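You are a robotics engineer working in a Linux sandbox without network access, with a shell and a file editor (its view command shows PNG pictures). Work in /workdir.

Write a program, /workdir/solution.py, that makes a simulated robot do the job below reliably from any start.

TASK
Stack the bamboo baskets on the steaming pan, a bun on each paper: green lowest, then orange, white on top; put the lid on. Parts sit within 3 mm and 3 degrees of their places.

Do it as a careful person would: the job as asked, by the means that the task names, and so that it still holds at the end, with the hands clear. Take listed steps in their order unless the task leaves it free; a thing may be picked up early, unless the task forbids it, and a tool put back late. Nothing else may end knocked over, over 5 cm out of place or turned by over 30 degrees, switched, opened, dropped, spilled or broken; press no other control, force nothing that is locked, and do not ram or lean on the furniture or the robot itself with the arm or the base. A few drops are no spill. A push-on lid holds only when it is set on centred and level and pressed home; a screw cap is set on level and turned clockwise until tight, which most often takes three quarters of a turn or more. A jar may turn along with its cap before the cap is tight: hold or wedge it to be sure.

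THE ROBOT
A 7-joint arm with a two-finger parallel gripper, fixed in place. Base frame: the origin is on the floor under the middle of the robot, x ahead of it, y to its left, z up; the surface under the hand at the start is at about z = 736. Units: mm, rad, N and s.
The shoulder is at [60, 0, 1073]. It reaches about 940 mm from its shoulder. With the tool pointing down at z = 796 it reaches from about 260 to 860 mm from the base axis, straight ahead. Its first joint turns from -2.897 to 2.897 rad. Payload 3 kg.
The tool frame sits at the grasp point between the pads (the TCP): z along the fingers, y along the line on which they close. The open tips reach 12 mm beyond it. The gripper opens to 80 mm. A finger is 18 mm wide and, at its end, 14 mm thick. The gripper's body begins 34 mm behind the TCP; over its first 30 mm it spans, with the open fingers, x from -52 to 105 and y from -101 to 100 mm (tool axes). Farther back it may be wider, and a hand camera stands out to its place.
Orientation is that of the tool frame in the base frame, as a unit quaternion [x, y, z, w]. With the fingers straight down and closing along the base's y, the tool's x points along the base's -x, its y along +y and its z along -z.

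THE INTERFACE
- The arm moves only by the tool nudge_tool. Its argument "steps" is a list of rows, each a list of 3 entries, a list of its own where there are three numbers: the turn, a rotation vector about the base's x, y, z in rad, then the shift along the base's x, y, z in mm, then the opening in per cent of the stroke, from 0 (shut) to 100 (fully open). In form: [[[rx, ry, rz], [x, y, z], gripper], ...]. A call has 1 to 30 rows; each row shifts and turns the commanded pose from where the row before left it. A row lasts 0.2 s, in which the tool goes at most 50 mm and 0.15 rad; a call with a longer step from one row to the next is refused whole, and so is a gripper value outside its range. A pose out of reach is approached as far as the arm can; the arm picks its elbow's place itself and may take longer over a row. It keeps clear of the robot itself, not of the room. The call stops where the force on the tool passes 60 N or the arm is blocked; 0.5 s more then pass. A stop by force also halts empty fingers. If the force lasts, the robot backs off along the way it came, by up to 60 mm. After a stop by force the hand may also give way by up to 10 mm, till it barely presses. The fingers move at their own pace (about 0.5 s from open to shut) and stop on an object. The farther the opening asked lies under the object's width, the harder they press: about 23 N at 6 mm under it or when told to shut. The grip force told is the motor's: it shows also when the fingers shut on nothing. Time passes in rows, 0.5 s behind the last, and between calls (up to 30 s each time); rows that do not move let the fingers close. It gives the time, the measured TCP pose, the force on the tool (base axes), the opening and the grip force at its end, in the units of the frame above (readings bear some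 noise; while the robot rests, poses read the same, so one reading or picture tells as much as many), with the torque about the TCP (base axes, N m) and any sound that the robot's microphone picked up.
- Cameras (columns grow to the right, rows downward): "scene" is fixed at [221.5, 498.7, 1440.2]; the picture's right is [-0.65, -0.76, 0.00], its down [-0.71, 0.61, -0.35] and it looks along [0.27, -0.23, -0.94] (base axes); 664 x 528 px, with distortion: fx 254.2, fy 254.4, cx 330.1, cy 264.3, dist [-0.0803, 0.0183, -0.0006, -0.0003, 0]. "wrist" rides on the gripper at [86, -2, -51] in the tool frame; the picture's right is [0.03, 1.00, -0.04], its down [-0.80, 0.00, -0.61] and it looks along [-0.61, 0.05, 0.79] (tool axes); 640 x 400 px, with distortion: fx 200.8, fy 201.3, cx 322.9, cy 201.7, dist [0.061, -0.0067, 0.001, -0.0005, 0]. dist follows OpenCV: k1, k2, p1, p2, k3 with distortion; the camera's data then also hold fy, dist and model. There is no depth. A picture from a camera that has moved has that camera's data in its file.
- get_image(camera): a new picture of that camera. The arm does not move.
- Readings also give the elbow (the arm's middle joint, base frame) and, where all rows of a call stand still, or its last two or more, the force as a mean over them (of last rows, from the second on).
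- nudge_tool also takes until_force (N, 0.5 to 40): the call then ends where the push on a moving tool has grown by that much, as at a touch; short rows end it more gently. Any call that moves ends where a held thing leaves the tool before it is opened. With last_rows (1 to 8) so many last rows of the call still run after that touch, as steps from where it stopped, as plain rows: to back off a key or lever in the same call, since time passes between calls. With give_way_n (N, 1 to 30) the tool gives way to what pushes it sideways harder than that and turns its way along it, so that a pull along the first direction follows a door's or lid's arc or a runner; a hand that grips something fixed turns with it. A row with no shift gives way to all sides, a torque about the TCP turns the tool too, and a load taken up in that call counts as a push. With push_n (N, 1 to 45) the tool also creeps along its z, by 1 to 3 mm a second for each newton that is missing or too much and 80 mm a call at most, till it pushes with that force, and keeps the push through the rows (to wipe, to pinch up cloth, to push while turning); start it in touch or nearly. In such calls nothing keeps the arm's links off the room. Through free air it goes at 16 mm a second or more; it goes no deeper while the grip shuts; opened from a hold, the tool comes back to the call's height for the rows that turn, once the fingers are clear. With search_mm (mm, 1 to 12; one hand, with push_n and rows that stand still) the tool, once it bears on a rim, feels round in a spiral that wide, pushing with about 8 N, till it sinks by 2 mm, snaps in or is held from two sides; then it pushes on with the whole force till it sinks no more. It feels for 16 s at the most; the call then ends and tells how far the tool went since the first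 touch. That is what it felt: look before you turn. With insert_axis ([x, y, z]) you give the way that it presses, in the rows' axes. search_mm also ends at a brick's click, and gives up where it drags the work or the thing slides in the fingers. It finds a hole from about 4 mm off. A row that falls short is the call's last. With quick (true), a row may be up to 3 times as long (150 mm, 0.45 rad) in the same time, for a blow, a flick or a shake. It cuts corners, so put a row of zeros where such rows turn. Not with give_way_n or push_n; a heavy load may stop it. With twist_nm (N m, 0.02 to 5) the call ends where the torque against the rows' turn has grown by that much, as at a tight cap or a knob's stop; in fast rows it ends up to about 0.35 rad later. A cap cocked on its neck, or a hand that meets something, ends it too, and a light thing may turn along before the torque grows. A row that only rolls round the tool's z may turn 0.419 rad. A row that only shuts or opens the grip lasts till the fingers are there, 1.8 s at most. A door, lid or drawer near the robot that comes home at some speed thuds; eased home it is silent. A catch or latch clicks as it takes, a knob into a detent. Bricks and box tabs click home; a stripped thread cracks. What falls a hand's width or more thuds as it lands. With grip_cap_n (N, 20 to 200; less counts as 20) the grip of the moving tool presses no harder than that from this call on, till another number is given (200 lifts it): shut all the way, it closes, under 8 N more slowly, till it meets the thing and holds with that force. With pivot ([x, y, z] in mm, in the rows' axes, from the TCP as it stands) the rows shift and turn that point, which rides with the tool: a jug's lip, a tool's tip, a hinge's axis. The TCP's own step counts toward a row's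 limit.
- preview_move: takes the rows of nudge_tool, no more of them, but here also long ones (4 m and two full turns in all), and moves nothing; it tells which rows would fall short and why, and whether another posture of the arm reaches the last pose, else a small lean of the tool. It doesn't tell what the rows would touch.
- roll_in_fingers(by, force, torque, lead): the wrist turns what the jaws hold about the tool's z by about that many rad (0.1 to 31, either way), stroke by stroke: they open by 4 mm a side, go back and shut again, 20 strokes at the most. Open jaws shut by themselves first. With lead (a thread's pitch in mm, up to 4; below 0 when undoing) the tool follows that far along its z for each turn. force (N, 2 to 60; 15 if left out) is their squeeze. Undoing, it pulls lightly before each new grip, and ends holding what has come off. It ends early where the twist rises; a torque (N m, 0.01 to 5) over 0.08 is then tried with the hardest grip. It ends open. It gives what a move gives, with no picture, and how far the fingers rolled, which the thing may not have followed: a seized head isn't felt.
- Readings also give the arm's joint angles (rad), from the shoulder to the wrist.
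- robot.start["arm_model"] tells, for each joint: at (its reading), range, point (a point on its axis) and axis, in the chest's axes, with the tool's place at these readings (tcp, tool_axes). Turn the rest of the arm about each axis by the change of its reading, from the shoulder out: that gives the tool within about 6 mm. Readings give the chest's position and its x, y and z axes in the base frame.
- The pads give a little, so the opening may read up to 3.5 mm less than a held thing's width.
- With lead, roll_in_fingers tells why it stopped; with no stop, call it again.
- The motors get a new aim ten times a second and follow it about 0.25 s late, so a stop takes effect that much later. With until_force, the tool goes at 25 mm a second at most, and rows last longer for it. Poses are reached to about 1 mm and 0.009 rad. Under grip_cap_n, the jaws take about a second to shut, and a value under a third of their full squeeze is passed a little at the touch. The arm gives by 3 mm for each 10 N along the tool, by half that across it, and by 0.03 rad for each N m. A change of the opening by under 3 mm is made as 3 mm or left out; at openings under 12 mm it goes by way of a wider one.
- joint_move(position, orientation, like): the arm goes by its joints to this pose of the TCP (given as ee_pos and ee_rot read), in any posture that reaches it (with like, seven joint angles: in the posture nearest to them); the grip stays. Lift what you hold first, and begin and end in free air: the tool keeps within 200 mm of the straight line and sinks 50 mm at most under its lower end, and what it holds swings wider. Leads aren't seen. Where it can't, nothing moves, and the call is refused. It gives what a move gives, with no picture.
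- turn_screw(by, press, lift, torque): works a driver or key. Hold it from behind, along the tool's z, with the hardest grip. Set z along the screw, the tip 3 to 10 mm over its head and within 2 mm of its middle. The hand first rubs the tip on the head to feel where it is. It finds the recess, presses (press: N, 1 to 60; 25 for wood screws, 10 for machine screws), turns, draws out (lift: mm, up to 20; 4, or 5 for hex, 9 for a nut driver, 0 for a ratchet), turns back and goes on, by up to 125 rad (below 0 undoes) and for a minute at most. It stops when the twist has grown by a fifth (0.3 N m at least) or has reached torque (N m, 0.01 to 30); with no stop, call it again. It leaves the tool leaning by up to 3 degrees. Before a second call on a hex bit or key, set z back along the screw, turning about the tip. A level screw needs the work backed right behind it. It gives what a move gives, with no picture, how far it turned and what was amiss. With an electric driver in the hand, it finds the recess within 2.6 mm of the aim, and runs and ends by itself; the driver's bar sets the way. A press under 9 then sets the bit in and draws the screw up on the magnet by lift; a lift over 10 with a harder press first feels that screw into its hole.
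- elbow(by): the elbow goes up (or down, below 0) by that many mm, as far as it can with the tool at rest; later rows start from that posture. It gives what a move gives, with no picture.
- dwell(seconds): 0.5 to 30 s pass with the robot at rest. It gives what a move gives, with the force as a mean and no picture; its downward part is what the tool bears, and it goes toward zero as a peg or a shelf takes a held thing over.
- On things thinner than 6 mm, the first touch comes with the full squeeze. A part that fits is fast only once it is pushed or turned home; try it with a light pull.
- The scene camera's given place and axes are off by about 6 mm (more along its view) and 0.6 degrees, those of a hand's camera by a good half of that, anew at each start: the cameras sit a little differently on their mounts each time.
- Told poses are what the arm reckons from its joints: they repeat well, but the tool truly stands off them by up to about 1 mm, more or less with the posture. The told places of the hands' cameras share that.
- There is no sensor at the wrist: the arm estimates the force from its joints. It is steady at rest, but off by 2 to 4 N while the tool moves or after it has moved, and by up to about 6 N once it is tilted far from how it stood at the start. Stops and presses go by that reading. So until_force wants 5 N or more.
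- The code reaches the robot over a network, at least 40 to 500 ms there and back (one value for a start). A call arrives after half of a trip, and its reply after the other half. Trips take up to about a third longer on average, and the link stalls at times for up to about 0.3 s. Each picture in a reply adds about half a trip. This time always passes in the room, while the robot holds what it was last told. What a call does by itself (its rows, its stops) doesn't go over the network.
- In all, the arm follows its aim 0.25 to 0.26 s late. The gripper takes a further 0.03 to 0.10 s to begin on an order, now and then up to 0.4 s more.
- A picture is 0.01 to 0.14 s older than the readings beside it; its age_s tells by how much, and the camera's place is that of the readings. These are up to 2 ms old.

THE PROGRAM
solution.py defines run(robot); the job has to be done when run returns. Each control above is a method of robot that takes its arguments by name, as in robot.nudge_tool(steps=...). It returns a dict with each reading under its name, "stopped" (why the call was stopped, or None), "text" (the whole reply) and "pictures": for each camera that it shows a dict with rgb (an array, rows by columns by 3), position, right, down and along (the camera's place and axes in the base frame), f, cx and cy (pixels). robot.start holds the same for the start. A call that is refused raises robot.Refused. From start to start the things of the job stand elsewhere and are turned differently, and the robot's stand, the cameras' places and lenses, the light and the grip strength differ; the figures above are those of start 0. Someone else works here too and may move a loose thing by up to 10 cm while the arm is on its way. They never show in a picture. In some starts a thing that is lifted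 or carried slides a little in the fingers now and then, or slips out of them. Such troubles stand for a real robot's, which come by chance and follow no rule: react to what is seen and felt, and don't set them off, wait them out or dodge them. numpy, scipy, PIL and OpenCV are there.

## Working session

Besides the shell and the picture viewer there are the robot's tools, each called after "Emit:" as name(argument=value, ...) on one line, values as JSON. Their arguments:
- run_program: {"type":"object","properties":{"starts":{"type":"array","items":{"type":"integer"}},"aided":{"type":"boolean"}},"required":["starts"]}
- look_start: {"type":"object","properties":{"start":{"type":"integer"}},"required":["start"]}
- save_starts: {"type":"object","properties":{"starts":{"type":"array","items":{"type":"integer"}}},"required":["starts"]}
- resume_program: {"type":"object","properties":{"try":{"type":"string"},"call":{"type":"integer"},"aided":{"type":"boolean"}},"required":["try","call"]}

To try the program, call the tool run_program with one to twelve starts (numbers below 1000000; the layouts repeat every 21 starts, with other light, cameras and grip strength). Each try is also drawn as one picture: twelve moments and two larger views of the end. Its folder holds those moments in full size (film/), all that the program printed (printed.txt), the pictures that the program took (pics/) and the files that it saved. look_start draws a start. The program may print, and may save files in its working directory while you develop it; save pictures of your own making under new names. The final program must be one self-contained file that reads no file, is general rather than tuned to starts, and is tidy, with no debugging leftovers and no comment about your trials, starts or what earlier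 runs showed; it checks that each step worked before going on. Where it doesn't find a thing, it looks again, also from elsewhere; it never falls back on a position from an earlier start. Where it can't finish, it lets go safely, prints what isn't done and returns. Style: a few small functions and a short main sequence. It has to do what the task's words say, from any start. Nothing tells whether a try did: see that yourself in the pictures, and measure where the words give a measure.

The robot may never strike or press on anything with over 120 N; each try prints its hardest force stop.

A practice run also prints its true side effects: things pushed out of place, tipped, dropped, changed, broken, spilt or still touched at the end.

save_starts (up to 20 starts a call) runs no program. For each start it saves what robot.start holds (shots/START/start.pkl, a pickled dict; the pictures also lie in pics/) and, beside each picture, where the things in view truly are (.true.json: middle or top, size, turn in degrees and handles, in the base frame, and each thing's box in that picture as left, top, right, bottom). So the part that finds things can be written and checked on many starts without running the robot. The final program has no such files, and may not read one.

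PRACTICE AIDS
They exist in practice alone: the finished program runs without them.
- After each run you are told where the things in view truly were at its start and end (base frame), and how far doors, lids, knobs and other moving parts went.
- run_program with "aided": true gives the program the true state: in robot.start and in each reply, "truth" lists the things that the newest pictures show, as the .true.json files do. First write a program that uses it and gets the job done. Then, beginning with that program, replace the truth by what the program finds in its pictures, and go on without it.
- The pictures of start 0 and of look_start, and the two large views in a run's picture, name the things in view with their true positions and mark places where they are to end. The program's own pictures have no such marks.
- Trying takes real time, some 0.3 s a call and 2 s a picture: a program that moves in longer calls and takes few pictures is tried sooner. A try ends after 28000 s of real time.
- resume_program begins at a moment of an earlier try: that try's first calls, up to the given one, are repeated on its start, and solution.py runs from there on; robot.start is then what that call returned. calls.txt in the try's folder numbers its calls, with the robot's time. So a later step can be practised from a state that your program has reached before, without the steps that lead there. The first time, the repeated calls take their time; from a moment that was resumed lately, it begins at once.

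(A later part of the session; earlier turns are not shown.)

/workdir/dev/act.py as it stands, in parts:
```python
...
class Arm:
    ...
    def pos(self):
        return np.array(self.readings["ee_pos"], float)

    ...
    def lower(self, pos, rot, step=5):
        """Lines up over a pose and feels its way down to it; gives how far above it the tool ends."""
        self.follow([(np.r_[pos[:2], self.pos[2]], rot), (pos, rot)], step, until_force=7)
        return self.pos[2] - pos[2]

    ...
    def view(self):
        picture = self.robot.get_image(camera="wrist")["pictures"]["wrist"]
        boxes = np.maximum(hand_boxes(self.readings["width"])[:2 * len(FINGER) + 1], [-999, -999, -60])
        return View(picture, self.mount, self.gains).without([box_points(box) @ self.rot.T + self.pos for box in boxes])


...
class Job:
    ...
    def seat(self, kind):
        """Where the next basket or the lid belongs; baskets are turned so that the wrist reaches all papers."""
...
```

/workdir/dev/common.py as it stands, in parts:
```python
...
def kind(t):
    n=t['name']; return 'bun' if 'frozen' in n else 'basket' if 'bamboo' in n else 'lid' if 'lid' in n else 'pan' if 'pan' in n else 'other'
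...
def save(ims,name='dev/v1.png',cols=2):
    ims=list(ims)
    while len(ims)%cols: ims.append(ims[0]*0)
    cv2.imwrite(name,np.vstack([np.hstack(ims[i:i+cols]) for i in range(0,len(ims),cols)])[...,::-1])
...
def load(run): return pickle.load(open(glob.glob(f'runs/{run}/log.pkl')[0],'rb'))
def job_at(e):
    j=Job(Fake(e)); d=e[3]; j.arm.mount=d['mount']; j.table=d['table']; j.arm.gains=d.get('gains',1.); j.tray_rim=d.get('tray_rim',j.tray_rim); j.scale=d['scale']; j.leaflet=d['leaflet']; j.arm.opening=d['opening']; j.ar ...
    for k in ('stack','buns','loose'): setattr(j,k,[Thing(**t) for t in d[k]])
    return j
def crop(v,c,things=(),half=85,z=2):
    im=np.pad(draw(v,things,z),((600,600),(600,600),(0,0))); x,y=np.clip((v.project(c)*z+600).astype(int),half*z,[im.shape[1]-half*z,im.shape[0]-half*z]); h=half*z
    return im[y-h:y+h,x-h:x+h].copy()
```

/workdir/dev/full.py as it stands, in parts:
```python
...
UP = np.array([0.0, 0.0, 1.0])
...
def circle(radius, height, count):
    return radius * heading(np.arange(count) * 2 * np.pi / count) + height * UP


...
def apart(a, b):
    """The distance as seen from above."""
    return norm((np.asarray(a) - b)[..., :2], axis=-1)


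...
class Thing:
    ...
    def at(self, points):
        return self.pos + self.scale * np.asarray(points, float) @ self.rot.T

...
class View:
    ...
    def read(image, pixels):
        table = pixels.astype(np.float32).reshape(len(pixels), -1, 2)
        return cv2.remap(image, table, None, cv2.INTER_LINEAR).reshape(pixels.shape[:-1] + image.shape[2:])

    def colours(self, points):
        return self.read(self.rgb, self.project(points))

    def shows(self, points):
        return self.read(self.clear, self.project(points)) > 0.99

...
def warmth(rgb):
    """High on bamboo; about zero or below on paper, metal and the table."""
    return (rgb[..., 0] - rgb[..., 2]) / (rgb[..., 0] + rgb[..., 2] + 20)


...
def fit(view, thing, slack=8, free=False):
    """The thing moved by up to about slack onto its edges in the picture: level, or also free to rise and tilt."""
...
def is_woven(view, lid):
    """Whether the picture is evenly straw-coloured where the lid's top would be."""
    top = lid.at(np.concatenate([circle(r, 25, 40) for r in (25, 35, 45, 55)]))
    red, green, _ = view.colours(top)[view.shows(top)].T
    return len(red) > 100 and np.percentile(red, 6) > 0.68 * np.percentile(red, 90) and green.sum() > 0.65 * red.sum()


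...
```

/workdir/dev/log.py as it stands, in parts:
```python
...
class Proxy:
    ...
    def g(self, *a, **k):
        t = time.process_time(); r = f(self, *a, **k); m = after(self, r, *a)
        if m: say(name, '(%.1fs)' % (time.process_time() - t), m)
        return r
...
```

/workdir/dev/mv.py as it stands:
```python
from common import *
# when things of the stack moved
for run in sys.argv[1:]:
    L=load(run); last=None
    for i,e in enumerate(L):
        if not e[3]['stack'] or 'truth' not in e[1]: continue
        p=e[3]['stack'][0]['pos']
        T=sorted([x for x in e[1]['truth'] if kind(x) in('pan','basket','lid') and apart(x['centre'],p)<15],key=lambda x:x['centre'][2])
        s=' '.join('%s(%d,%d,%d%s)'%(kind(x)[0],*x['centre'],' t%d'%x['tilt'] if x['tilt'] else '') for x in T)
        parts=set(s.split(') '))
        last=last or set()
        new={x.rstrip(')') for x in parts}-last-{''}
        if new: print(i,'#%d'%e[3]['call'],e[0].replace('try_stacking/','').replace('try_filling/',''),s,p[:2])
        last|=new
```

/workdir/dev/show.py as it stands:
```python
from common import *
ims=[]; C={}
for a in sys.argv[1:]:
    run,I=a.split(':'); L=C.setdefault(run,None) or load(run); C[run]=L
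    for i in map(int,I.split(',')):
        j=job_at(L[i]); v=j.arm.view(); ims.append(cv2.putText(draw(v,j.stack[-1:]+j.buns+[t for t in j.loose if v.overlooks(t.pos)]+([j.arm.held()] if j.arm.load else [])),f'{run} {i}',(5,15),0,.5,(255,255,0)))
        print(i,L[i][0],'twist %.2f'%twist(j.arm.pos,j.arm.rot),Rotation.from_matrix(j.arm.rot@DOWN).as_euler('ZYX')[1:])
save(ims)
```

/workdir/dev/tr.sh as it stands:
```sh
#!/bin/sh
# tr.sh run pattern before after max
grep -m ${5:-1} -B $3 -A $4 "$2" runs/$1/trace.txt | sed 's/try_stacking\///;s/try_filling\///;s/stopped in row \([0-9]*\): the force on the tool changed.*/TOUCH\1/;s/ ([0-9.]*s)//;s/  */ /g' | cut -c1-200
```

View /workdir/runs/010_start9/film.png

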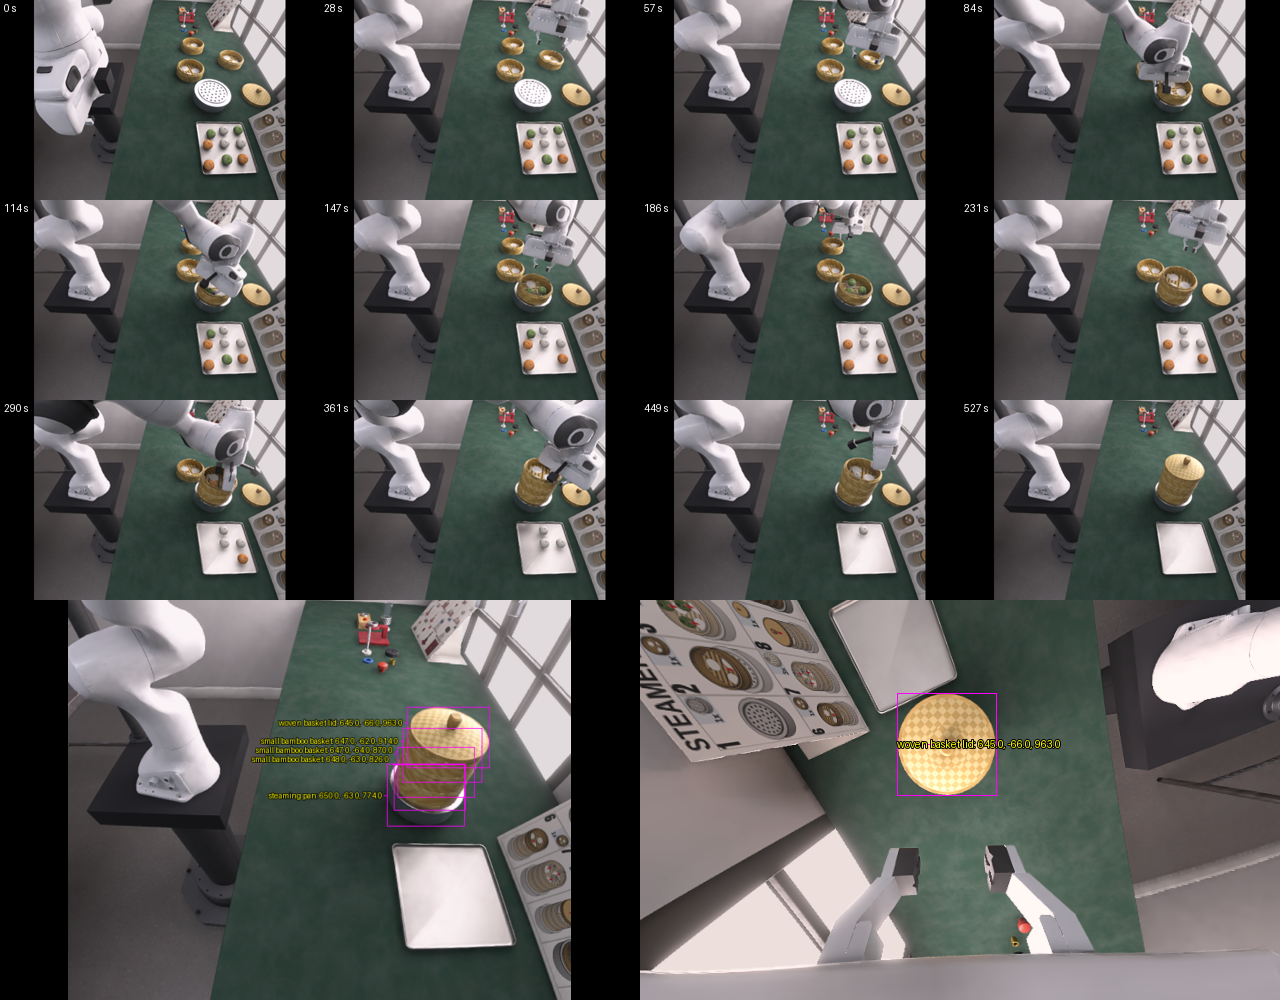

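```bash
cd /workdir && dev/tr.sh 010_start9 "#109 " 0 45; echo ....; dev/tr.sh 010_start9 "#201 " 0 36
```

```text
 #109 t196 nest/travel n7 [ 660.1 -134.6 905.9] miss [-0.3 -0.4 0.3] 0.004 F [3.6 0.2 0.5] w 8.3 37.0 
 #110 t198 nest n3 [ 660.7 -133.7 893.7] miss [ 0.3 0.5 -0.3] 0.006 F [ 2.4 -0.3 1.9] w 8.3 37.4 
 #111 t200 nest/lower n9 [ 660.5 -134.8 884.7] miss [ 0.1 -0.6 5.2] 0.007 F [2. 0.3 4.1] w 8.3 37.0 TOUCH8
 #112 t201 nest n2 [ 662.3 -133.9 893.9] miss [-0.3 0.3 -0.1] 0.004 F [2. 1. 0.6] w 8.3 36.8 
 #113 t204 nest/lower n9 [ 662.9 -133. 884.6] miss [0.3 1.2 5.1] 0.006 F [1.5 1.2 3. ] w 8.3 36.7 TOUCH9
 #114 t205 nest n2 [ 661.6 -133.7 893.4] miss [ 0.1 -1.5 -0.6] 0.003 F [1.4 0.8 0.1] w 8.3 36.7 
 #115 t207 nest/lower n8 [ 662. -130.9 884.6] miss [0.5 1.3 5.1] 0.005 F [ 0.2 -0.3 3.4] w 8.3 36.9 TOUCH8
 #116 t208 nest n2 [ 658.7 -132.5 894. ] miss [-0.6 -0.3 -0. ] 0.007 F [ 1.9 -1.6 -1. ] w 8.3 36.7 
 #117 t210 nest/lower n9 [ 659.9 -132.4 884.5] miss [ 0.6 -0.2 5. ] 0.002 F [-0.1 -1.4 2.2] w 8.3 37.1 TOUCH9
 #118 t212 nest n2 [ 657.9 -134.1 894.2] miss [-0.3 0.1 0.2] 0.001 F [ 2.8 -1.5 0.9] w 8.3 36.8 
 #119 t214 nest/lower n9 [ 658.5 -134.3 884.4] miss [ 0.3 -0.1 4.9] 0.001 F [1.4 1. 3.4] w 8.3 37.5 TOUCH9
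 #120 t215 nest n2 [ 658.2 -135.9 894.4] miss [-1.1 0.2 0.4] 0.001 F [ 0.8 -0.6 -1.5] w 8.3 36.5 
 #121 t217 nest/lower n9 [ 659.8 -136.3 884.3] miss [ 0.5 -0.2 4.8] 0.004 F [1.5 0. 3.1] w 8.3 36.5 TOUCH9
 #122 t218 nest n2 [ 661.2 -136.2 894.1] miss [-0.3 -0.1 0.1] 0.008 F [ 1.7 -0.3 -1.7] w 8.3 36.8 
 #123 t221 nest/lower n9 [ 661.9 -136.3 884.5] miss [ 0.4 -0.2 5. ] 0.002 F [1.3 1. 1. ] w 8.3 36.9 TOUCH9
 #124 t222 nest n2 [ 660.8 -133.7 893.5] miss [ 0.4 0.5 -0.5] 0.002 F [-0.6 -1. 0.2] w 8.3 37.1 
 #125 t224 nest/lower n8 [ 660.4 -134.8 884.5] miss [-0. -0.6 5. ] 0.002 F [0.6 1.2 0.4] w 8.3 37.0 TOUCH8
 #126 t225 nest/let_go n1 [ 660.2 -133.8 885.3] miss [-0.2 0.4 0.1] 0.010 F [-0.3 2.3 1.9] w 8.3 37.1 
 #127 t226 nest/let_go n1 [ 660.3 -133.8 885.1] miss [-0.1 0.4 -0.1] 0.005 F [-0.3 -0.3 2.2] w 8.3 36.8 
 #128 t227 nest/let_go/grip n1 [ 660.4 -134.7 885. ] miss [ 0.1 -0.9 -0.1] 0.010 F [ 0.5 -0.5 3.5] w 20.2 0.1 
 #129 t228 nest/let_go/rise n3 [ 659.7 -134.2 929.9] miss [-0.7 0.5 -0.1] 0.002 F [ 1.6 -0.3 1.3] w 20.2 0.0 
 #130 t231 on_top/look/travel n10 [668.1 -11.5 997. ] miss [-0. 0.4 0.3] 0.008 F [ 1.1 -1.1 2.1] w 20.2 0.1 
 #131 PIC 38 on_top/look
on_top basket [647.6 -64.1 845.6] sup 1.00 tilt 0.0 err [ 0.6 -0.1 0.9] ttilt 0 off [0.6 0.6 0. ] axis [0.6 0.7] True
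 #132 t233 inspect_basket/look/travel n3 [669.9 -10.6 948. ] miss [ 0.8 -0.4 -0.6] 0.002 F [ 1.1 -0.6 2.3] w 20.2 0.2 
 #133 PIC 39 inspect_basket/look
see_top basket [647.4 -63.8 845.6] sup 0.98 tilt 0.0 err [0.4 0.2 0.9] ttilt 0 diff [-0.1 0.3]
inspect_basket none
 #134 t237 find/look/travel n12 [ 627.2 -343.5 877.5] miss [-0.6 -0.1 -0. ] 0.008 F [ 0.8 -0.8 2.1] w 20.2 0.2 
 #135 PIC 40 find/look
note seen ooo known BLooowww
plan_grip orangebun [ 582.7 -379.2 746.5] sup 1.17 tilt 0.0 err [-0.3 -1.2 0.8] ttilt 0 value 6.7 twist 0.63 pitch/roll [0.0, -0.15] stretch 550
 #136 t243 pick/travel n8 [ 582.3 -377.2 836.6] miss [-0.4 0.1 0.3] 0.009 F [2.3 0.2 1.2] w 44.3 0.2 
 #137 PIC 41 pick
 #138 t247 pick/lower n15 [ 583.3 -377.3 769.4] miss [ 0.7 -0.1 -0.2] 0.008 F [0.9 0. 3.2] w 44.3 0.0 
 #139 t248 pick/grip n1 [ 583.2 -377.3 769.5] miss [-0.1 0. 0.1] 0.000 F [0.9 0. 3.3] w 36.4 16.3 
hold orangebun [ 582.6 -379.1 746.5] sup 1.06 tilt 0.0 err [-0.4 -1.1 0.8] ttilt 0 local [ 0.5 1.8 23. ]
 #140 t252 set_bun/travel n15 [619. -86.1 935.7] miss [-0.2 -0.2 -0.4] 0.006 F [ 0.6 -1.3 2. ] w 36.4 16.1 
 #141 PIC 42 set_bun
see_top basket [647.3 -63.9 845.6] sup 0.83 tilt 0.0 err [0.3 0.1 0.9] ttilt 0 diff [-0.2 -0. ]
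 #142 t255 set_bun/lower n11 [619.1 -85.6 887. ] miss [-0.1 0.3 0.3] 0.008 F [-0.3 -0.5 2.4] w 36.4 16.9 
 #143 t257 set_bun/lower n5 [619.7 -86.5 881. ] miss [ 0.5 -0.6 1.3] 0.009 F [ 1.9 -0.3 5.3] w 36.4 16.8 
 #144 t258 set_bun/let_go n1 [618.5 -85.3 881.3] miss [-0.7 0.6 -0.4] 0.006 F [0.7 0.2 6.2] w 36.4 16.3 
 #145 t259 set_bun/let_go n1 [619.6 -85.2 881.4] miss [ 0.4 0.7 -0.3] 0.005 F [0.5 0.4 2.8] w 36.4 16.2 
 #146 t260 set_bun/let_go n1 [619.4 -86.5 881.4] miss [ 0.2 -0.6 -0.3] 0.005 F [-1. 0.7 2.5] w 36.4 16.6 
 #147 t260 set_bun/let_go n1 [619.5 -86.6 881.3] miss [ 0.3 -0.7 -0.4] 0.009 F [-0.5 0.6 1. ] w 36.4 16.4 
....
 #201 PIC 56 on_top/look
on_top basket [647.9 -63.2 890.1] sup 0.99 tilt 0.0 err [ 0.9 -0.2 1.4] ttilt 0 off [0.5 1.2 0. ] axis [0.9 1.7] False
plan_grip basket [647.9 -63.2 890.1] sup 0.99 tilt 0.0 err [ 0.9 -0.2 1.4] ttilt 0 value 11.9 twist 0.88 pitch/roll [0.0, 0.0] stretch 560
 #202 t358 pick/travel n7 [ 692.7 -117.9 968.7] miss [-0.7 -0.5 0.2] 0.006 F [1.6 1.1 2.4] w 29.2 0.0 
 #203 PIC 57 pick
 #204 t361 pick/lower n10 [ 693.3 -116.9 927.7] miss [ 0.5 0.4 -0.8] 0.008 F [ 1.7 -1.6 3.1] w 29.2 0.1 
 #205 t363 pick/grip n1 [ 693.2 -117. 927.6] miss [-0.1 -0.1 -0.1] 0.000 F [ 1.5 -0.9 3.3] w 8.3 38.9 
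hold basket [647.3 -63.1 890.1] sup 0.77 tilt 0.0 err [ 0.3 -0.1 1.4] ttilt 0 local [-0. 70.6 37.8]
 #206 t365 nest/travel n7 [585.5 6.6 963. ] miss [-0.6 -0.6 -0.3] 0.009 F [ 1.2 -0.4 0.9] w 8.3 39.0 
 #207 PIC 58 nest
hold basket [541.9 61.5 926. ] sup 0.84 tilt 1.9 err [ 0.2 -1. 2.3] ttilt 0 local [-2.4 70.2 36.8]
see_top basket [648.4 -62.4 845.6] sup 0.61 tilt 0.0 err [ 0.4 -0.4 0.9] ttilt 0 diff [0.5 1.2]
 #208 t367 nest/travel n7 [ 695.3 -116.9 948.3] miss [ 0.7 0.8 -0.1] 0.007 F [0.7 0.4 0. ] w 8.3 39.0 
 #209 t369 nest n3 [ 694.1 -117.5 937.8] miss [-0.5 0.2 1. ] 0.007 F [1.4 1.4 0.9] w 8.3 39.5 
 #210 t371 nest/lower n9 [ 694.9 -118.2 927.8] miss [ 0.3 -0.5 5.5] 0.004 F [ 1.1 -0.8 3.6] w 8.3 38.9 TOUCH9
 #211 t372 nest n2 [ 696.9 -118. 936.8] miss [ 0.1 -0.3 -0. ] 0.004 F [1.7 0.7 0.9] w 8.3 39.1 
 #212 t374 nest/lower n9 [ 696.9 -117.4 927.8] miss [0.1 0.3 5.5] 0.010 F [0.2 0.1 4. ] w 8.3 39.1 TOUCH9
 #213 t376 nest n2 [ 695.5 -115.5 936.3] miss [-0.2 0.3 -0.5] 0.006 F [ 0.8 -0.9 1.2] w 8.3 39.6 
 #214 t378 nest/lower n8 [ 695.7 -116.2 927.8] miss [ 0. -0.4 5.5] 0.005 F [0.5 1. 2.1] w 8.3 39.5 TOUCH8
 #215 t379 nest n2 [ 693.3 -116.1 936.6] miss [-0.2 -0.3 -0.2] 0.008 F [ 1.2 -1.6 -0.3] w 8.3 39.6 
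 #216 t381 nest/lower n9 [ 694. -115. 927.6] miss [0.5 0.8 5.3] 0.003 F [2.6 1.7 2.4] w 8.3 39.2 TOUCH9
 #217 t382 nest n2 [ 691.8 -117.5 936.6] miss [-0.6 0.2 -0.2] 0.003 F [ 0.8 0.1 -1.2] w 8.3 39.6 
 #218 t385 nest/lower n9 [ 692.5 -118.2 928. ] miss [ 0.1 -0.5 5.7] 0.003 F [ 0.7 -2.7 2.8] w 8.3 38.9 TOUCH9
 #219 t386 nest n2 [ 693.5 -119.2 936. ] miss [ 0. 0.4 -0.8] 0.007 F [ 2.9 -1.6 -0.2] w 8.3 39.3 
 #220 t388 nest/lower n8 [ 694.3 -120.2 927.6] miss [ 0.8 -0.6 5.3] 0.004 F [ 0.5 -0.2 2.7] w 8.3 39.0 TOUCH8
 #221 t389 nest n2 [ 694.8 -119.8 936.8] miss [-0.9 -0.2 -0. ] 0.004 F [ 1.8 -1.6 0.3] w 8.3 39.1 
 #222 t392 nest/lower n9 [ 696.2 -119.1 927.4] miss [0.5 0.5 5.1] 0.005 F [1.1 1. 3.1] w 8.3 39.6 TOUCH9
 #223 t393 nest n2 [ 694.2 -118.1 936.5] miss [-0.4 -0.4 -0.3] 0.006 F [0.9 1.7 0.8] w 8.3 38.8 
 #224 t395 nest/lower n9 [ 694.8 -117.3 927.8] miss [0.2 0.4 5.5] 0.008 F [2.7 0.4 2.4] w 8.3 39.1 TOUCH9
 #225 t396 nest/let_go/grip n1 [ 694.8 -117.3 927.8] miss [0. 0. 0.] 0.000 F [2.8 0.1 2.3] w 20.2 0.0 
 #226 t398 nest/let_go/rise n3 [ 694.2 -117.6 972.4] miss [-0.6 -0.3 -0.4] 0.000 F [0.9 0.1 2. ] w 20.2 0.0 
 #227 t400 on_top/look/travel n7 [ 669.2 -11.9 1041.4] miss [ 0.8 -0.4 0.2] 0.003 F [ 0.4 -0.3 2.4] w 20.2 0.1 
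 #228 PIC 59 on_top/look
on_top basket [646.9 -63.8 890.1] sup 1.00 tilt 0.0 err [0.9 0.2 1.4] ttilt 0 off [-0.5 0.6 0. ] axis [-0.1 1. ] True
 #229 t401 inspect_basket/look/travel n3 [667.8 -9.3 993.8] miss [-0.6 0.5 0.8] 0.004 F [ 1.4 -0.9 0.7] w 20.2 0.1 
 #230 PIC 60 inspect_basket/look
see_top basket [647.2 -63.7 890.1] sup 0.99 tilt 0.0 err [1.2 0.3 1.4] ttilt 0 diff [0.3 0.1]
```

```bash
cd /workdir && python3 dev/show.py 010_start9:37,58,76,77; python3 dev/mv.py 010_start14; grep -h -A1 "PIC.* nest$\|PIC.*/nest$" runs/010*/trace.txt runs/009*/trace.txt | grep "^hold" | sed 's/.*s) \([a-z]*\) .*sup/\1/;s/  */ /g;s/local//;s/ttilt/T/;s/tilt/t/;s/err//' | sort | awk '{printf "%s | ", $0; if (NR%2==0) print ""}' | sed 's/basket/b/g'
```

```text
37 try_stacking/nest twist 0.13 [ 0. -0.]
58 try_stacking/nest twist 0.69 [ 0. -0.]
76 try_stacking/nest twist 1.12 [0.9  0.01]
77 try_stacking/on_top/look twist 1.20 [ 0.35 -0.  ]
9 #20 survey/find_leaflet p(492,454,768) [491.93 455.21]
20 #49 on_top/look p(492,454,768) b(490,455,817) [491.32 455.24]
22 #55 nest p(489,455,768) [491.32 455.24]
23 #62 on_top/look p(489,455,768) b(491,454,817) [491.32 455.24]
45 #136 on_top/look p(489,455,768) b(491,455,817) b(491,455,859) [491.32 455.24]
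63 #206 on_top/look p(489,455,768) b(491,455,817) b(491,455,859) b(491,455,901) [491.32 455.24]
81 #270 on_top/look p(489,455,768) b(491,455,817) b(491,455,859) b(492,455,901) l(491,454,945) [491.32 455.24]
b 0.75 t 3.2  [ 0.5 -0.2 -0. ] T 1  [-20.3 -66.6 30. ] | b 0.77 t 0.5  [-0.9 -0.9 0.9] T 0  [ 0.2 -69.3 37.5] | 
b 0.77 t 1.3  [1. 0.3 2.6] T 1  [ 1.5 65.1 33.2] | b 0.78 t 1.4  [1. 1.1 0.5] T 0  [ -1.5 -65.5 34.5] | 
b 0.79 t 1.7  [-0.4 -0.4 0.3] T 0  [ 2.9 69.9 37.5] | b 0.80 t 0.0  [ 0.1 -0.3 1.7] T 0  [-16.6 -71.9 34.6] | 
b 0.80 t 0.6  [-0.8 -0.6 -0.2] T 1  [-20.4 -66. 31.7] | b 0.81 t 0.8  [ 1.4 -0.9 2. ] T 0  [ -0.5 -64.9 35. ] | 
b 0.81 t 1.0  [ 0.2 -0.5 -0.8] T 0  [ -1. -66.9 36.9] | b 0.83 t 0.7  [-0.8 -1.3 0. ] T 0  [ 0. -68.8 36.9] | 
b 0.83 t 0.8  [ 0.8 -0.8 0.8] T 0  [ -2.3 -76.1 41.4] | b 0.84 t 1.1  [-0.1 0.5 1. ] T 1  [ -1.8 -65.7 35.6] | 
b 0.84 t 1.9  [ 0.2 -1. 2.3] T 0  [-2.4 70.2 36.8] | b 0.85 t 0.2  [-0.8 0.1 -1. ] T 1  [ -0.2 -66.3 36.4] | 
b 0.85 t 0.3  [ 0.5 -1. -0.1] T 0  [ 1.5 -69.3 37.4] | b 0.85 t 0.7  [-0.7 0.7 0.1] T 1  [-15.7 -69.6 36. ] | 
b 0.85 t 1.5  [-0.1 -1. 2.3] T 0  [ 3.4 69.9 37.9] | b 0.86 t 0.5  [ 0.7 -1.3 0.6] T 0  [ -1.1 -76.2 39.5] | 
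b 0.87 t 1.1  [ 0.7 -1.2 1. ] T 1  [ -1.6 -70.7 36.9] | b 0.88 t 1.3  [ 0.3 -0.1 1.4] T 1  [ 0. -66.3 34.9] | 
b 0.89 t 0.2  [-0.3 -0.8 1. ] T 0  [ 1. 66.9 34.5] | b 0.89 t 0.3  [ 0.5 -0.6 2.1] T 0  [ 1.8 -71. 37.9] | 
b 0.89 t 1.1  [-0.2 0.2 1.5] T 1  [-20.4 -67.1 32.4] | b 0.90 t 0.1  [-0.4 0.6 2.4] T 0  [-2.6 66.4 35.1] | 
b 0.90 t 0.4  [-1.3 -0.7 -0.1] T 0  [ 0. -66.1 35.1] | b 0.90 t 0.6  [ 0.1 -1.5 1. ] T 1  [ 1. -70.3 37.1] | 
b 0.90 t 1.2  [ 0.7 -0.5 1. ] T 1  [ -2.8 -75. 40.1] | b 0.90 t 1.5  [-1.3 -0.7 0.6] T 1  [ -2.4 -68.9 37.7] | 
b 0.91 t 0.5  [0.6 0.7 2. ] T 0  [-0.4 71.3 37.6] | b 0.91 t 0.6  [-0.3 -0.6 0.3] T 1  [ 0.7 -69.5 37.6] | 
b 0.91 t 0.6  [-0.7 -0.7 -0.1] T 0  [ 1.9 -70.3 38.1] | b 0.91 t 0.7  [-0.6 -1.6 0.2] T 0  [ 2.8 -66.9 35.5] | 
b 0.91 t 0.7  [-0.8 0.3 1.2] T 1  [ -1. -71.5 38.9] | b 0.91 t 1.6  [-0.2 -0.6 1.5] T 1  [ 3. -65.1 37.7] | 
b 0.92 t 0.6  [-0.3 -0.7 0.8] T 1  [ -0.7 -69.6 37. ] | b 0.93 t 0.6  [-0.2 -0.6 -0.4] T 0  [ -0.5 -70. 38.3] | 
b 0.93 t 0.9  [0.2 0.1 0.4] T 0  [ -0.4 -65.7 35.2] | b 0.93 t 1.0  [-0.5 -0.7 -0.3] T 0  [ 11.8 -68.9 35.9] | 
b 0.94 t 1.1  [0.2 0.7 1.4] T 1  [ 0.4 -68. 35.5] | b 0.95 t 0.6  [0.6 0.6 1.7] T 1  [ 1.9 -65. 35.2] | 
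b 0.95 t 0.8  [-0.9 0.4 -0. ] T 1  [ 0.7 -69.7 38.4] | b 0.95 t 0.8  [-1.1 -0.6 -0.6] T 0  [ 2. -69.8 37.3] | 
b 0.96 t 0.6  [-1.1 -1.3 -0.3] T 0  [ -0.4 -69.9 37.2] | b 0.96 t 0.7  [0.7 0.9 1.9] T 0  [-0.9 65.2 32.1] | 
b 0.96 t 0.8  [0. 0.1 0.1] T 1  [ 0.9 -70.3 38.3] | b 0.96 t 1.0  [0.6 0.2 2.3] T 1  [-2.3 66. 35.2] | 
b 0.97 t 0.6  [ 0.6 -1.5 1.3] T 0  [ 0.7 -70.8 37.9] | b 0.97 t 0.6  [-1.2 0.4 0.8] T 0  [ 5.8 -65.2 35. ] | 
b 0.98 t 0.6  [ 0.5 -1.2 0.3] T 0  [ 1.6 67.9 35.7] | b 0.98 t 0.8  [ 0.2 -0.3 -0.5] T 0  [ 10.5 -70.3 36.6] | 
b 1.00 t 0.6  [-0.3 -1.1 -0.4] T 1  [ 2.6 -66.8 36.1] | lid 0.69 t 0.9  [-0.2 0. -0.4] T 0  [-1.7 0.1 44.1] | 
lid 0.76 t 0.4  [ 0.6 -0.2 1.2] T 0  [ 0. -0.1 47.8] | lid 0.77 t 1.0  [ 0.3 -0.6 1.4] T 1  [-0. 0.8 48.3] | 
lid 0.77 t 4.5  [ 0.9 2.7 -2.3] T 0  [ 9.9 -0.4 44.8] | lid 0.79 t 0.4  [0.1 0. 0.8] T 0  [ 0.2 -0.5 48.5] | 
lid 0.79 t 1.0  [0.7 0. 1.8] T 1  [ 0.3 -0.3 47.8] | lid 0.79 t 1.0  [0.8 0. 1.2] T 1  [ 0.1 -0.1 47.7] | 
lid 0.80 t 0.5  [ 0.1 -0.6 0. ] T 0  [-2. -0.7 45. ] | lid 0.80 t 0.8  [ 0.2 -0. 1.5] T 1  [-0.2 -0. 47.6] | 
lid 0.82 t 2.3  [-0.5 -1.1 -0.9] T 2  [ 0.5 0.4 42.8] | lid 0.90 t 0.6  [ 0.1 -0.2 -0.3] T 0  [-0.4 0.3 46.5] | 
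lid 0.91 t 0.9  [ 0.4 -0.1 0.9] T 0  [-0.7 0.1 49.1] | lid 0.92 t 0.5  [-0.3 0.9 0. ] T 0  [ 0.1 0.1 46.1] | 
lid 0.93 t 0.5  [-0. 0.6 1.3] T 0  [ 0.3 -0.7 43. ] | lid 0.95 t 0.3  [-0.2 0.1 -0.6] T 0  [ 0.4 -0.2 45.5] | 
lid 0.97 t 1.2  [0.7 0.1 0.3] T 1  [-0.4 -1.5 42.5] | lid 1.00 t 0.4  [-0.4 0.2 -1.3] T 0  [-32.6 0.2 33.6] | 
lid 1.00 t 0.4  [1.5 0.9 0.5] T 0  [-24.9 0.2 36.5] | lid 1.00 t 0.5  [-0.4 -0.9 -1.1] T 0  [-9.1 0.7 44.7] | 
lid 1.00 t 1.1  [ 0.3 0.6 -0.5] T 0  [-31.3 -0.2 35.1] | lid 1.00 t 1.3  [-0.4 1.3 -0.4] T 0  [-33.2 -0.4 35.9] | 
lid 1.00 t 3.4  [ 1.6 2.6 -1.4] T 0  [-37.4 0.4 29.4] | lid 1.00 t 3.5  [-0.6 2.5 -0.3] T 0  [-39.3 -0.1 26.9] | 
```

View /workdir/dev/v1.png

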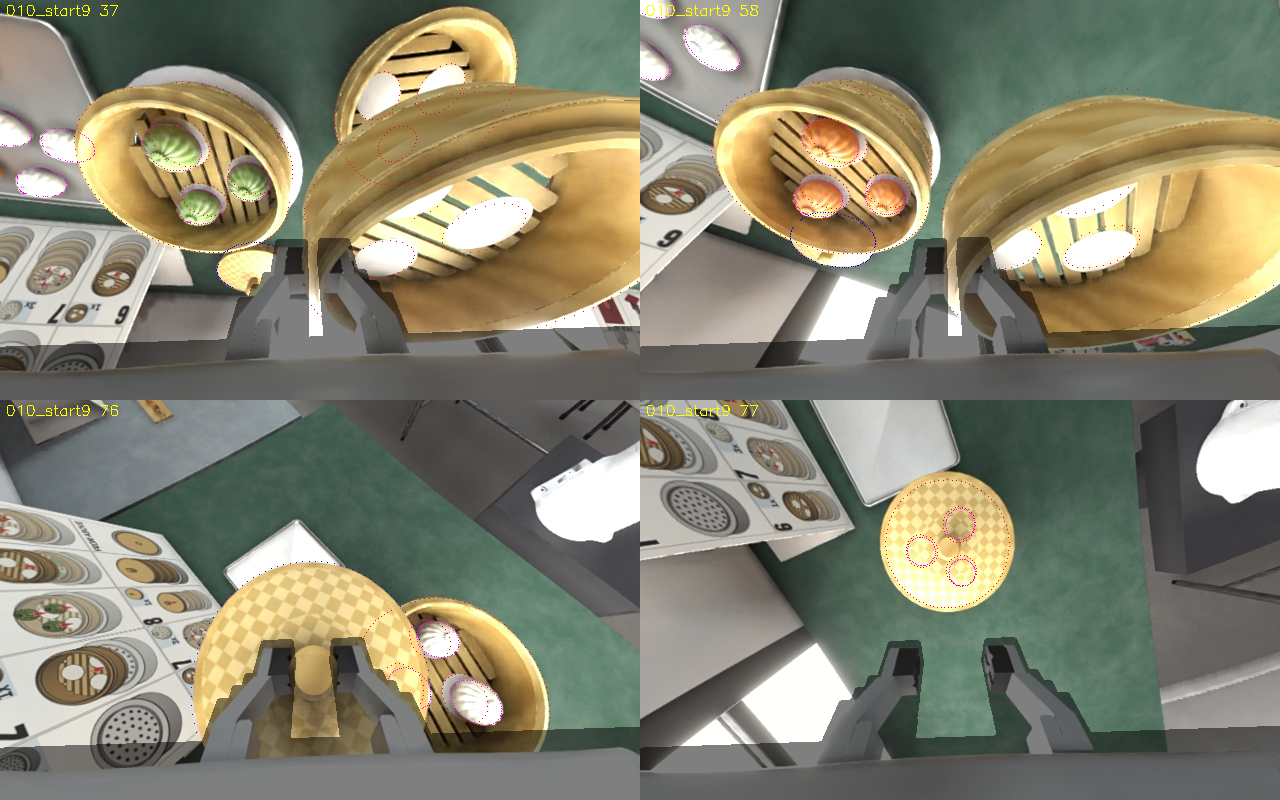

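```bash
cd /workdir && cat > dev/t14.py <<'E'
from common import *
import re
for d in sorted(sum((glob.glob(f'runs/{a}*') for a in sys.argv[1:]),[])):
    t=open(d+'/trace.txt').read(); o=[]
    for seg in re.split(r'PIC \d+ \S*nest\n',t)[1:]:
        seg=seg.split('let_go')[0]; k=re.search(r'hold \S+ (\w)',seg)
        z=[float(m.split()[2])-2.5 for m in re.findall(r'nest/lower.*?miss \[(.*?)\]',seg)]
        o.append((k.group(1) if k else '?')+','.join('%.1f'%x for x in z[:3])+('..%d'%len(z) if len(z)>3 else ''))
    L=pickle.load(open(d+'/log.pkl','rb')); T={}
    for e in L:
        for x in e[1].get('truth',[]):
            if kind(x)=='pan': p=x
    s=p['size'][0]/172; Z=sorted({x['foot_top_z'][0] for e in L if not e[3]['load'] for x in e[1]['truth'] if kind(x) in('basket','lid') and apart(x['centre'],np.array(p['centre']))<9})
    print(d[5:],' '.join(o),'| s %.3f/%.3f'%(L[-1][3]['scale'],s),'tab %.1f'%(L[-1][3]['table']-p['foot_top_z'][0]),np.round((np.array(Z)-p['foot_top_z'][0])/s,1))
E
python3 dev/t14.py 009 010; dev/tr.sh 010_start16 "plan_grip.* lid" 0 19
```

```text
009_start10 b0.9 b0.5 b0.4 l-0.9 | s 0.997/1.000 tab 0.3 [ 58. 102. 146. 190.]
009_start17 b0.6 b1.9 b0.9 l-0.7 | s 0.943/0.942 tab 0.7 [ 58.4 101.9 146.5 190. ]
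009_start20 b0.8 b1.5 b2.1,2.3,1.9 l0.0 | s 1.025/1.023 tab 0.7 [ 57.7  58.6 101.6 102.6 146.6 190.6]
009_start3 b-0.1 b0.4 b1.1 l0.1 l-0.3 l-0.4 l0.0 l-0.3 l-0.1 l-0.2 | s 1.088/1.081 tab -0.6 [ 57.3 101.7 146.1 189.6]
009_start30 b0.3 b2.1,2.4,2.2..6 b0.4 l-1.1 | s 1.009/1.012 tab -0.3 [ 57.3 101.8 145.3 189.8]
009_start4 b1.5 b0.9 b0.9 ?-0.1 l-1.1 | s 0.992/0.994 tab -0.4 [ 57.3 101.6 145.8 189.1]
010_start11 b1.6 b1.1 b1.3 l-0.2 | s 0.937/0.930 tab 0.2 [ 58.  102.1 146.2 190.3]
010_start12 b1.2 b0.7 b0.4 l0.7 | s 1.007/1.012 tab 0.5 [ 58.3 101.8 146.3 189.8]
010_start14 b0.1 b1.7 b-0.5 b1.0 l-0.1 | s 0.958/0.953 tab 0.5 [ 57.7 101.7 145.8 189.8]
010_start15 b0.7 b3.0,3.2,3.4..8 b0.5 b0.6 l1.0 l-1.3 | s 0.959/0.959 tab -0.6 [ 57.3 101.1 145.9 187.6 189.7]
010_start16 b1.1 b0.8 b0.1 l0.0 | s 1.008/1.006 tab 0.2 [ 58.7 102.4 146.2 189.9]
010_start18 b1.6 b1.0 b0.1 l-0.5 | s 0.968/0.971 tab 0.0 [ 58.7 102.  146.3 190.5]
010_start19 b1.6 b1.4 b1.1 l-0.3 | s 0.991/0.994 tab -0.8 [ 57.3 101.6 145.8 189.1]
010_start5 b0.5 b-0.2 b1.6 l0.4 | s 0.948/0.948 tab -0.3 [ 58.  102.4 146.7 191. ]
010_start8 b2.2,2.2,2.1..8 b0.7 b1.3 l1.4 | s 0.942/0.936 tab -1.0 [ 57.7 101.5 145.3 189.1]
010_start9 b1.2 b2.7,2.6,2.6..8 b1.9 b3.0,3.0,3.0..8 l0.5 | s 1.011/1.012 tab 0.4 [ 57.3 101.8 145.3 186.8]
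plan_grip lid [223.6 700.4 746.2] sup 1.00 tilt 0.0 err [-0.4 0.4 -0. ] ttilt 0 value 12.0 twist 0.93 pitch/roll [0.0, 0.0] stretch 635
 #237 t400 pick/travel n6 [220.4 700.2 833. ] miss [-3.2 -0.2 0.4] 0.012 F [-1. 2.2 3.2] w 47.9 0.1 
 #238 PIC 72 pick
 #239 t402 pick/lower n10 [227.2 700. 792.1] miss [ 2.2 -0.5 -0.5] 0.007 F [1.4 2.5 2. ] w 47.9 0.1 
 #240 t404 pick/grip n1 [227.2 700. 792.1] miss [0. 0. 0.] 0.003 F [1.1 2.6 2.3] w 23.8 23.0 
hold lid [226. 701.4 746.2] sup 0.69 tilt 0.0 err [ 2. 1.4 -0. ] ttilt 0 local [-1.8 -0.2 45.9]
 #241 t408 nest/travel n19 [ 337.8 331.5 1019.3] miss [ 0. 0.4 -0.2] 0.002 F [1. 1.5 1.5] w 23.8 23.3 
 #242 PIC 73 nest
hold lid [338.3 333.5 974.3] sup 0.80 tilt 0.5 err [ 0.1 -0.6 0. ] ttilt 0 local [-2. -0.7 45. ]
see_top basket [501.1 329.3 893.5] sup 0.88 tilt 0.0 err [-0.9 -2.7 0.7] ttilt 0 diff [-0.8 -2.4]
 #243 t410 nest/travel n8 [ 502.1 329.7 1006. ] miss [-0.5 0.3 -0.4] 0.004 F [-0.7 0.6 0.8] w 23.8 23.6 
 #244 t412 nest n3 [502.7 329.2 994.9] miss [ 0.1 -0.2 0. ] 0.004 F [0.4 1.8 1.6] w 23.8 23.1 
 #245 t414 nest/lower n9 [503. 329.6 982.9] miss [0.4 0.2 2.5] 0.004 F [-0.8 0.1 2.5] w 23.8 23.2 TOUCH9
 #246 t415 nest/let_go n1 [502.7 328.8 983.5] miss [ 0.1 -0.6 -0.1] 0.008 F [-0.6 0.4 2.2] w 23.8 23.3 
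 #247 t416 nest/let_go n1 [501.9 329.9 983.5] miss [-0.7 0.5 -0.1] 0.009 F [0.6 0.2 2. ] w 23.8 22.9 
 #248 t416 nest/let_go n1 [503.2 329.1 983.6] miss [ 0.6 -0.3 0. ] 0.005 F [0.8 0.6 2.3] w 23.8 23.4 
 #249 t417 nest/let_go/grip n1 [503.2 329.1 983.7] miss [0. 0. 0.1] 0.000 F [0.8 0.6 2.6] w 38.0 0.1 
 #250 t419 nest/let_go/rise n3 [ 502.9 329.4 1028.7] miss [-0.3 0.3 0. ] 0.000 F [-0.4 0.9 1.8] w 38.0 0.0 
 #251 t420 on_top/look/travel n6 [ 482.9 384. 1088.4] miss [ 0.8 -0.2 -0.5] 0.009 F [0.5 2. 0.9] w 38.0 0.0 
 #252 PIC 74 on_top/look
```

```bash
cd /workdir && for s in 8 14 18; do echo == $s; dev/tr.sh 010_start$s SETBACK 5 1; done; echo == 15; dev/tr.sh 010_start15 SETBACK 4 1 2; python3 - <<'E'
import sys; sys.path.insert(0,'dev')
from common import *
L=load('010_start16'); j=job_at(L[74]); v=j.arm.view(); seat=j.seat('lid'); t=fit(v,seat,10,True); print(t.pos-seat.pos,t.support,t.tilt,is_woven(v,t))
top = t.at(np.concatenate([circle(r, 25, 40) for r in (25, 35, 45, 55)])); r,g,b=v.colours(top).T; print(np.percentile(r,[6,90]),g.sum()/r.sum())
E
```

```text
== 8
note seen B known BBLoooww
plan_grip basket [485.1 114.3 734. ] sup 0.98 tilt 0.0 err [-0.9 0.3 -0.4] ttilt 0 value 11.9 twist 0.86 pitch/roll [0.0, 0.0] stretch 315
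 #115 t217 pick/travel n6 [423.1 137.1 816.1] miss [-0.1 0.2 0.1] 0.005 F [-1.2 0.4 0.8] w 29.6 0.1 
 #116 PIC 36 pick
 #117 t219 pick/lower n11 [424.7 135.9 793.9] miss [ 0.7 -0.3 24.1] 0.005 F [-1.5 0.9 5. ] w 29.6 0.0 TOUCH8
SETBACK the hand met something beside the basket
 #118 t223 on_top/look/travel n13 [534.7 -72. 978.6] miss [-0.7 -0.3 -0.6] 0.004 F [-0.9 0.7 1. ] w 29.6 0.1 
== 14
 #95 t194 pick/travel n4 [714.7 311.3 823.7] miss [-0.4 0.5 0.7] 0.006 F [ 0.6 -0.4 -0.8] w 42.1 0.1 
 #96 PIC 34 pick
 #97 t199 pick/lower n15 [715.3 311.5 757.8] miss [-0.1 0.8 -0.7] 0.004 F [ 0. -1.4 -1.3] w 42.1 0.1 
 #98 t201 pick/grip n1 [715.3 311.4 757.8] miss [ 0. -0.1 0. ] 0.000 F [ 0.1 -1.3 -1.4] w 0.0 19.6 
 #99 t202 pick/grip n1 [715.3 311.3 757.8] miss [ 0. -0.1 0. ] 0.000 F [ 0.2 -1.3 -1.4] w 42.4 0.0 
SETBACK the fingers missed the bun
 #100 t206 inspect_basket/look/travel n14 [460.9 504.7 896.6] miss [ 0.5 -0.2 0.1] 0.002 F [ 1.6 -0.6 -0.7] w 42.4 0.0 
== 18
 #164 PIC 53 find/look
note seen B known BLwww
plan_grip basket [515.3 709.3 732. ] sup 0.93 tilt 0.0 err [ 0.3 -0.7 -0.7] ttilt 0 value 11.9 twist 1.43 pitch/roll [0.0, 0.0] stretch 695
 #165 t288 pick/travel n6 [471. 657.3 816.1] miss [-0.7 -0.1 0.6] 0.012 F [-1. 0.1 0.5] w 28.5 0.0 
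 #166 PIC 54 pick
SETBACK the basket is not where it was
 #167 t291 on_top/look/travel n12 [ 496.1 349.8 1021.9] miss [ 0.2 -0.9 -1.4] 0.008 F [ 0.1 0.8 -1.3] w 28.5 0.0 
== 15
plan_grip basket [458.4 753.5 743.4] sup 0.98 tilt 0.0 err [ 0.4 -0.5 -0.6] ttilt 0 value 11.5 twist 0.97 pitch/roll [-0.2, 0.0] stretch 693
 #101 t168 pick/travel n7 [400. 719.2 827.9] miss [-0.2 -0.7 -0. ] 0.004 F [-2.3 -1. -0.8] w 28.4 0.0 
 #102 PIC 36 pick
 #103 t171 pick/lower n11 [401.1 720.4 795.2] miss [ 0.8 1.1 15.3] 0.006 F [-1.6 -1.3 1.9] w 28.4 0.1 TOUCH10
SETBACK the hand met something beside the basket
 #104 t174 on_top/look/travel n12 [492.9 430.3 991.6] miss [-0.4 -1. 0.7] 0.003 F [-1.8 -0.7 0.1] w 28.4 0.0 
--
on_top lid [515.9 377.4 925.7] sup 1.00 tilt 0.0 err [-0.1 1.4 -0.9] ttilt 2 off [-0.1 -1.5 0. ] axis [-0.6 -2. ] False
plan_grip lid [515.9 377.4 925.7] sup 1.00 tilt 0.0 err [-0.1 1.4 -0.9] ttilt 2 value 12.0 twist 0.88 pitch/roll [0.0, 0.0] stretch 514
 #299 t505 pick/travel n6 [ 516.9 376.9 1009.9] miss [ 1. -0.5 0.1] 0.003 F [-2.8 -1.9 0.8] w 47.1 0.0 
 #300 PIC 85 pick
SETBACK the lid is not where it was
 #301 t507 on_top/look/travel n6 [ 492.6 431.6 1075.2] miss [-0.1 0.9 -0.1] 0.003 F [-1.1 -2.1 -0.1] w 47.1 0.0 
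[ 0.01  0.37 -2.13] 1.0 0.001931501399491499 False
[160.19 239.56] 0.8764639
```

```bash
cd /workdir && cat > dev/sb.py <<'E'
from common import *
import re
# truth about each setback: where the thing was before and after
for d in sorted(sum((glob.glob(f'runs/{a}*') for a in sys.argv[1:]),[])):
    lines=open(d+'/trace.txt').read().split('\n'); L=None
    for n,l in enumerate(lines):
        if not l.startswith('SETBACK'): continue
        L=L or pickle.load(open(d+'/log.pkl','rb'))
        pg=[x for x in lines[:n] if x.startswith('plan_grip')][-1]; nx=[x for x in lines[n:] if x.startswith('plan_grip')]
        g=lambda x: re.search(r'\) (\w+ \[.*?\] sup \S+)',x).group(1)
        print(d[5:],l[8:],'|',g(pg),'->',g(nx[0]) if nx else '')
E
python3 dev/sb.py 010
cat > dev/t15.py <<'E'
from common import *
R={'lid':[],'basket':[]}
for d in sorted(sum((glob.glob(f'runs/{a}*') for a in sys.argv[1:]),[])):
    L=pickle.load(open(d+'/log.pkl','rb'))
    for i,e in enumerate(L):
        if e[3]['load'] or not e[3]['stack'] or 'look' not in e[0]: continue
        j=job_at(e); v=j.arm.view(); T=[x for x in e[1]['truth'] if kind(x) in R]
        for x in T:
            if any(apart(x['centre'],np.array(y['centre']))<20 and y['centre'][2]>x['centre'][2] for y in T): continue
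            t=Thing('lid',np.r_[x['centre'][:2],x['foot_top_z'][0]+(26 if kind(x)=='basket' else 0)],j.scale)
            if apart(t.pos,v.pos)>.6*(v.pos[2]-t.pos[2]): continue
            top = t.at(np.concatenate([circle(r, 25, 40) for r in (25, 35, 45, 55)])); c=v.colours(top)[v.shows(top)]
            if len(c)<=100: continue
            r,g,b=c.T; w=warmth(c); h=g/(r+1)
            R[kind(x)].append([np.percentile(r,6)/np.percentile(r,90),np.percentile(r,12)/np.percentile(r,90),np.percentile(w,10),np.percentile(w,10)/np.percentile(w,75),np.percentile(h,10),((r>.55*np.percentile(r,90))&(w>.3*np.percentile(w,75))&(abs(h-np.median(h))<.1)).mean()])
for k in R: print(k,len(R[k])); print(np.percentile(R[k],[0,2,50,98,100],axis=0))
E
python3 dev/t15.py 009 010 006
```

```text
010_start14 the fingers missed the bun | greenbun [715.3 309.7 742.4] sup 1.14 -> greenbun [637.7 275.1 742.4] sup 1.16
010_start15 the hand met something beside the basket | basket [458.4 753.5 743.4] sup 0.98 -> basket [432.4 813.9 743.4] sup 0.99
010_start15 the lid is not where it was | lid [515.9 377.4 925.7] sup 1.00 -> lid [515.7 377.1 925.7] sup 1.00
010_start18 the basket is not where it was | basket [515.3 709.3 732. ] sup 0.93 -> basket [513.3 761.9 732. ] sup 0.92
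010_start8 the hand met something beside the basket | basket [485.1 114.3 734. ] sup 0.98 -> basket [424.  189.1 734. ] sup 0.96Traceback (most recent call last):
  File "/workdir/dev/t15.py", line 6, in <module>
    if e[3]['load'] or not e[3]['stack'] or 'look' not in e[0]: continue
       ~^^^
IndexError: tuple index out of range
```

```bash
cd /workdir && python3 dev/t15.py 009 010 008
```

```text
lid 76
[[0.66 0.71 0.01 0.09 0.76 0.59]
 [0.69 0.72 0.02 0.12 0.78 0.67]
 [0.84 0.9  0.11 0.42 0.83 0.84]
 [1.   1.   0.23 0.77 0.91 1.  ]
 [1.   1.   0.27 0.81 0.96 1.  ]]
basket 472
[[0.08 0.18 0.   0.   0.56 0.12]
 [0.17 0.27 0.   0.   0.6  0.18]
 [0.31 0.42 0.05 0.13 0.7  0.41]
 [0.42 0.52 0.28 0.67 0.78 0.54]
 [0.49 0.56 0.31 0.72 0.8  0.59]]
```

```bash
cd /workdir && python3 - <<'E'
import sys; sys.path.insert(0,'dev')
from common import *
ims=[]
for run in ('010_start9','010_start16'):
    L=load(run); k=job_at(L[20])
    for i in (2,5,10):
        j=job_at(L[i]); j.arm.mount=k.arm.mount; j.arm.gains=k.arm.gains; v=j.arm.view(); ims.append(crop(v,k.stack[0].at(30*UP),[k.stack[0]],100,2))
save(ims,cols=3)
E
```

```text
(no output)
```

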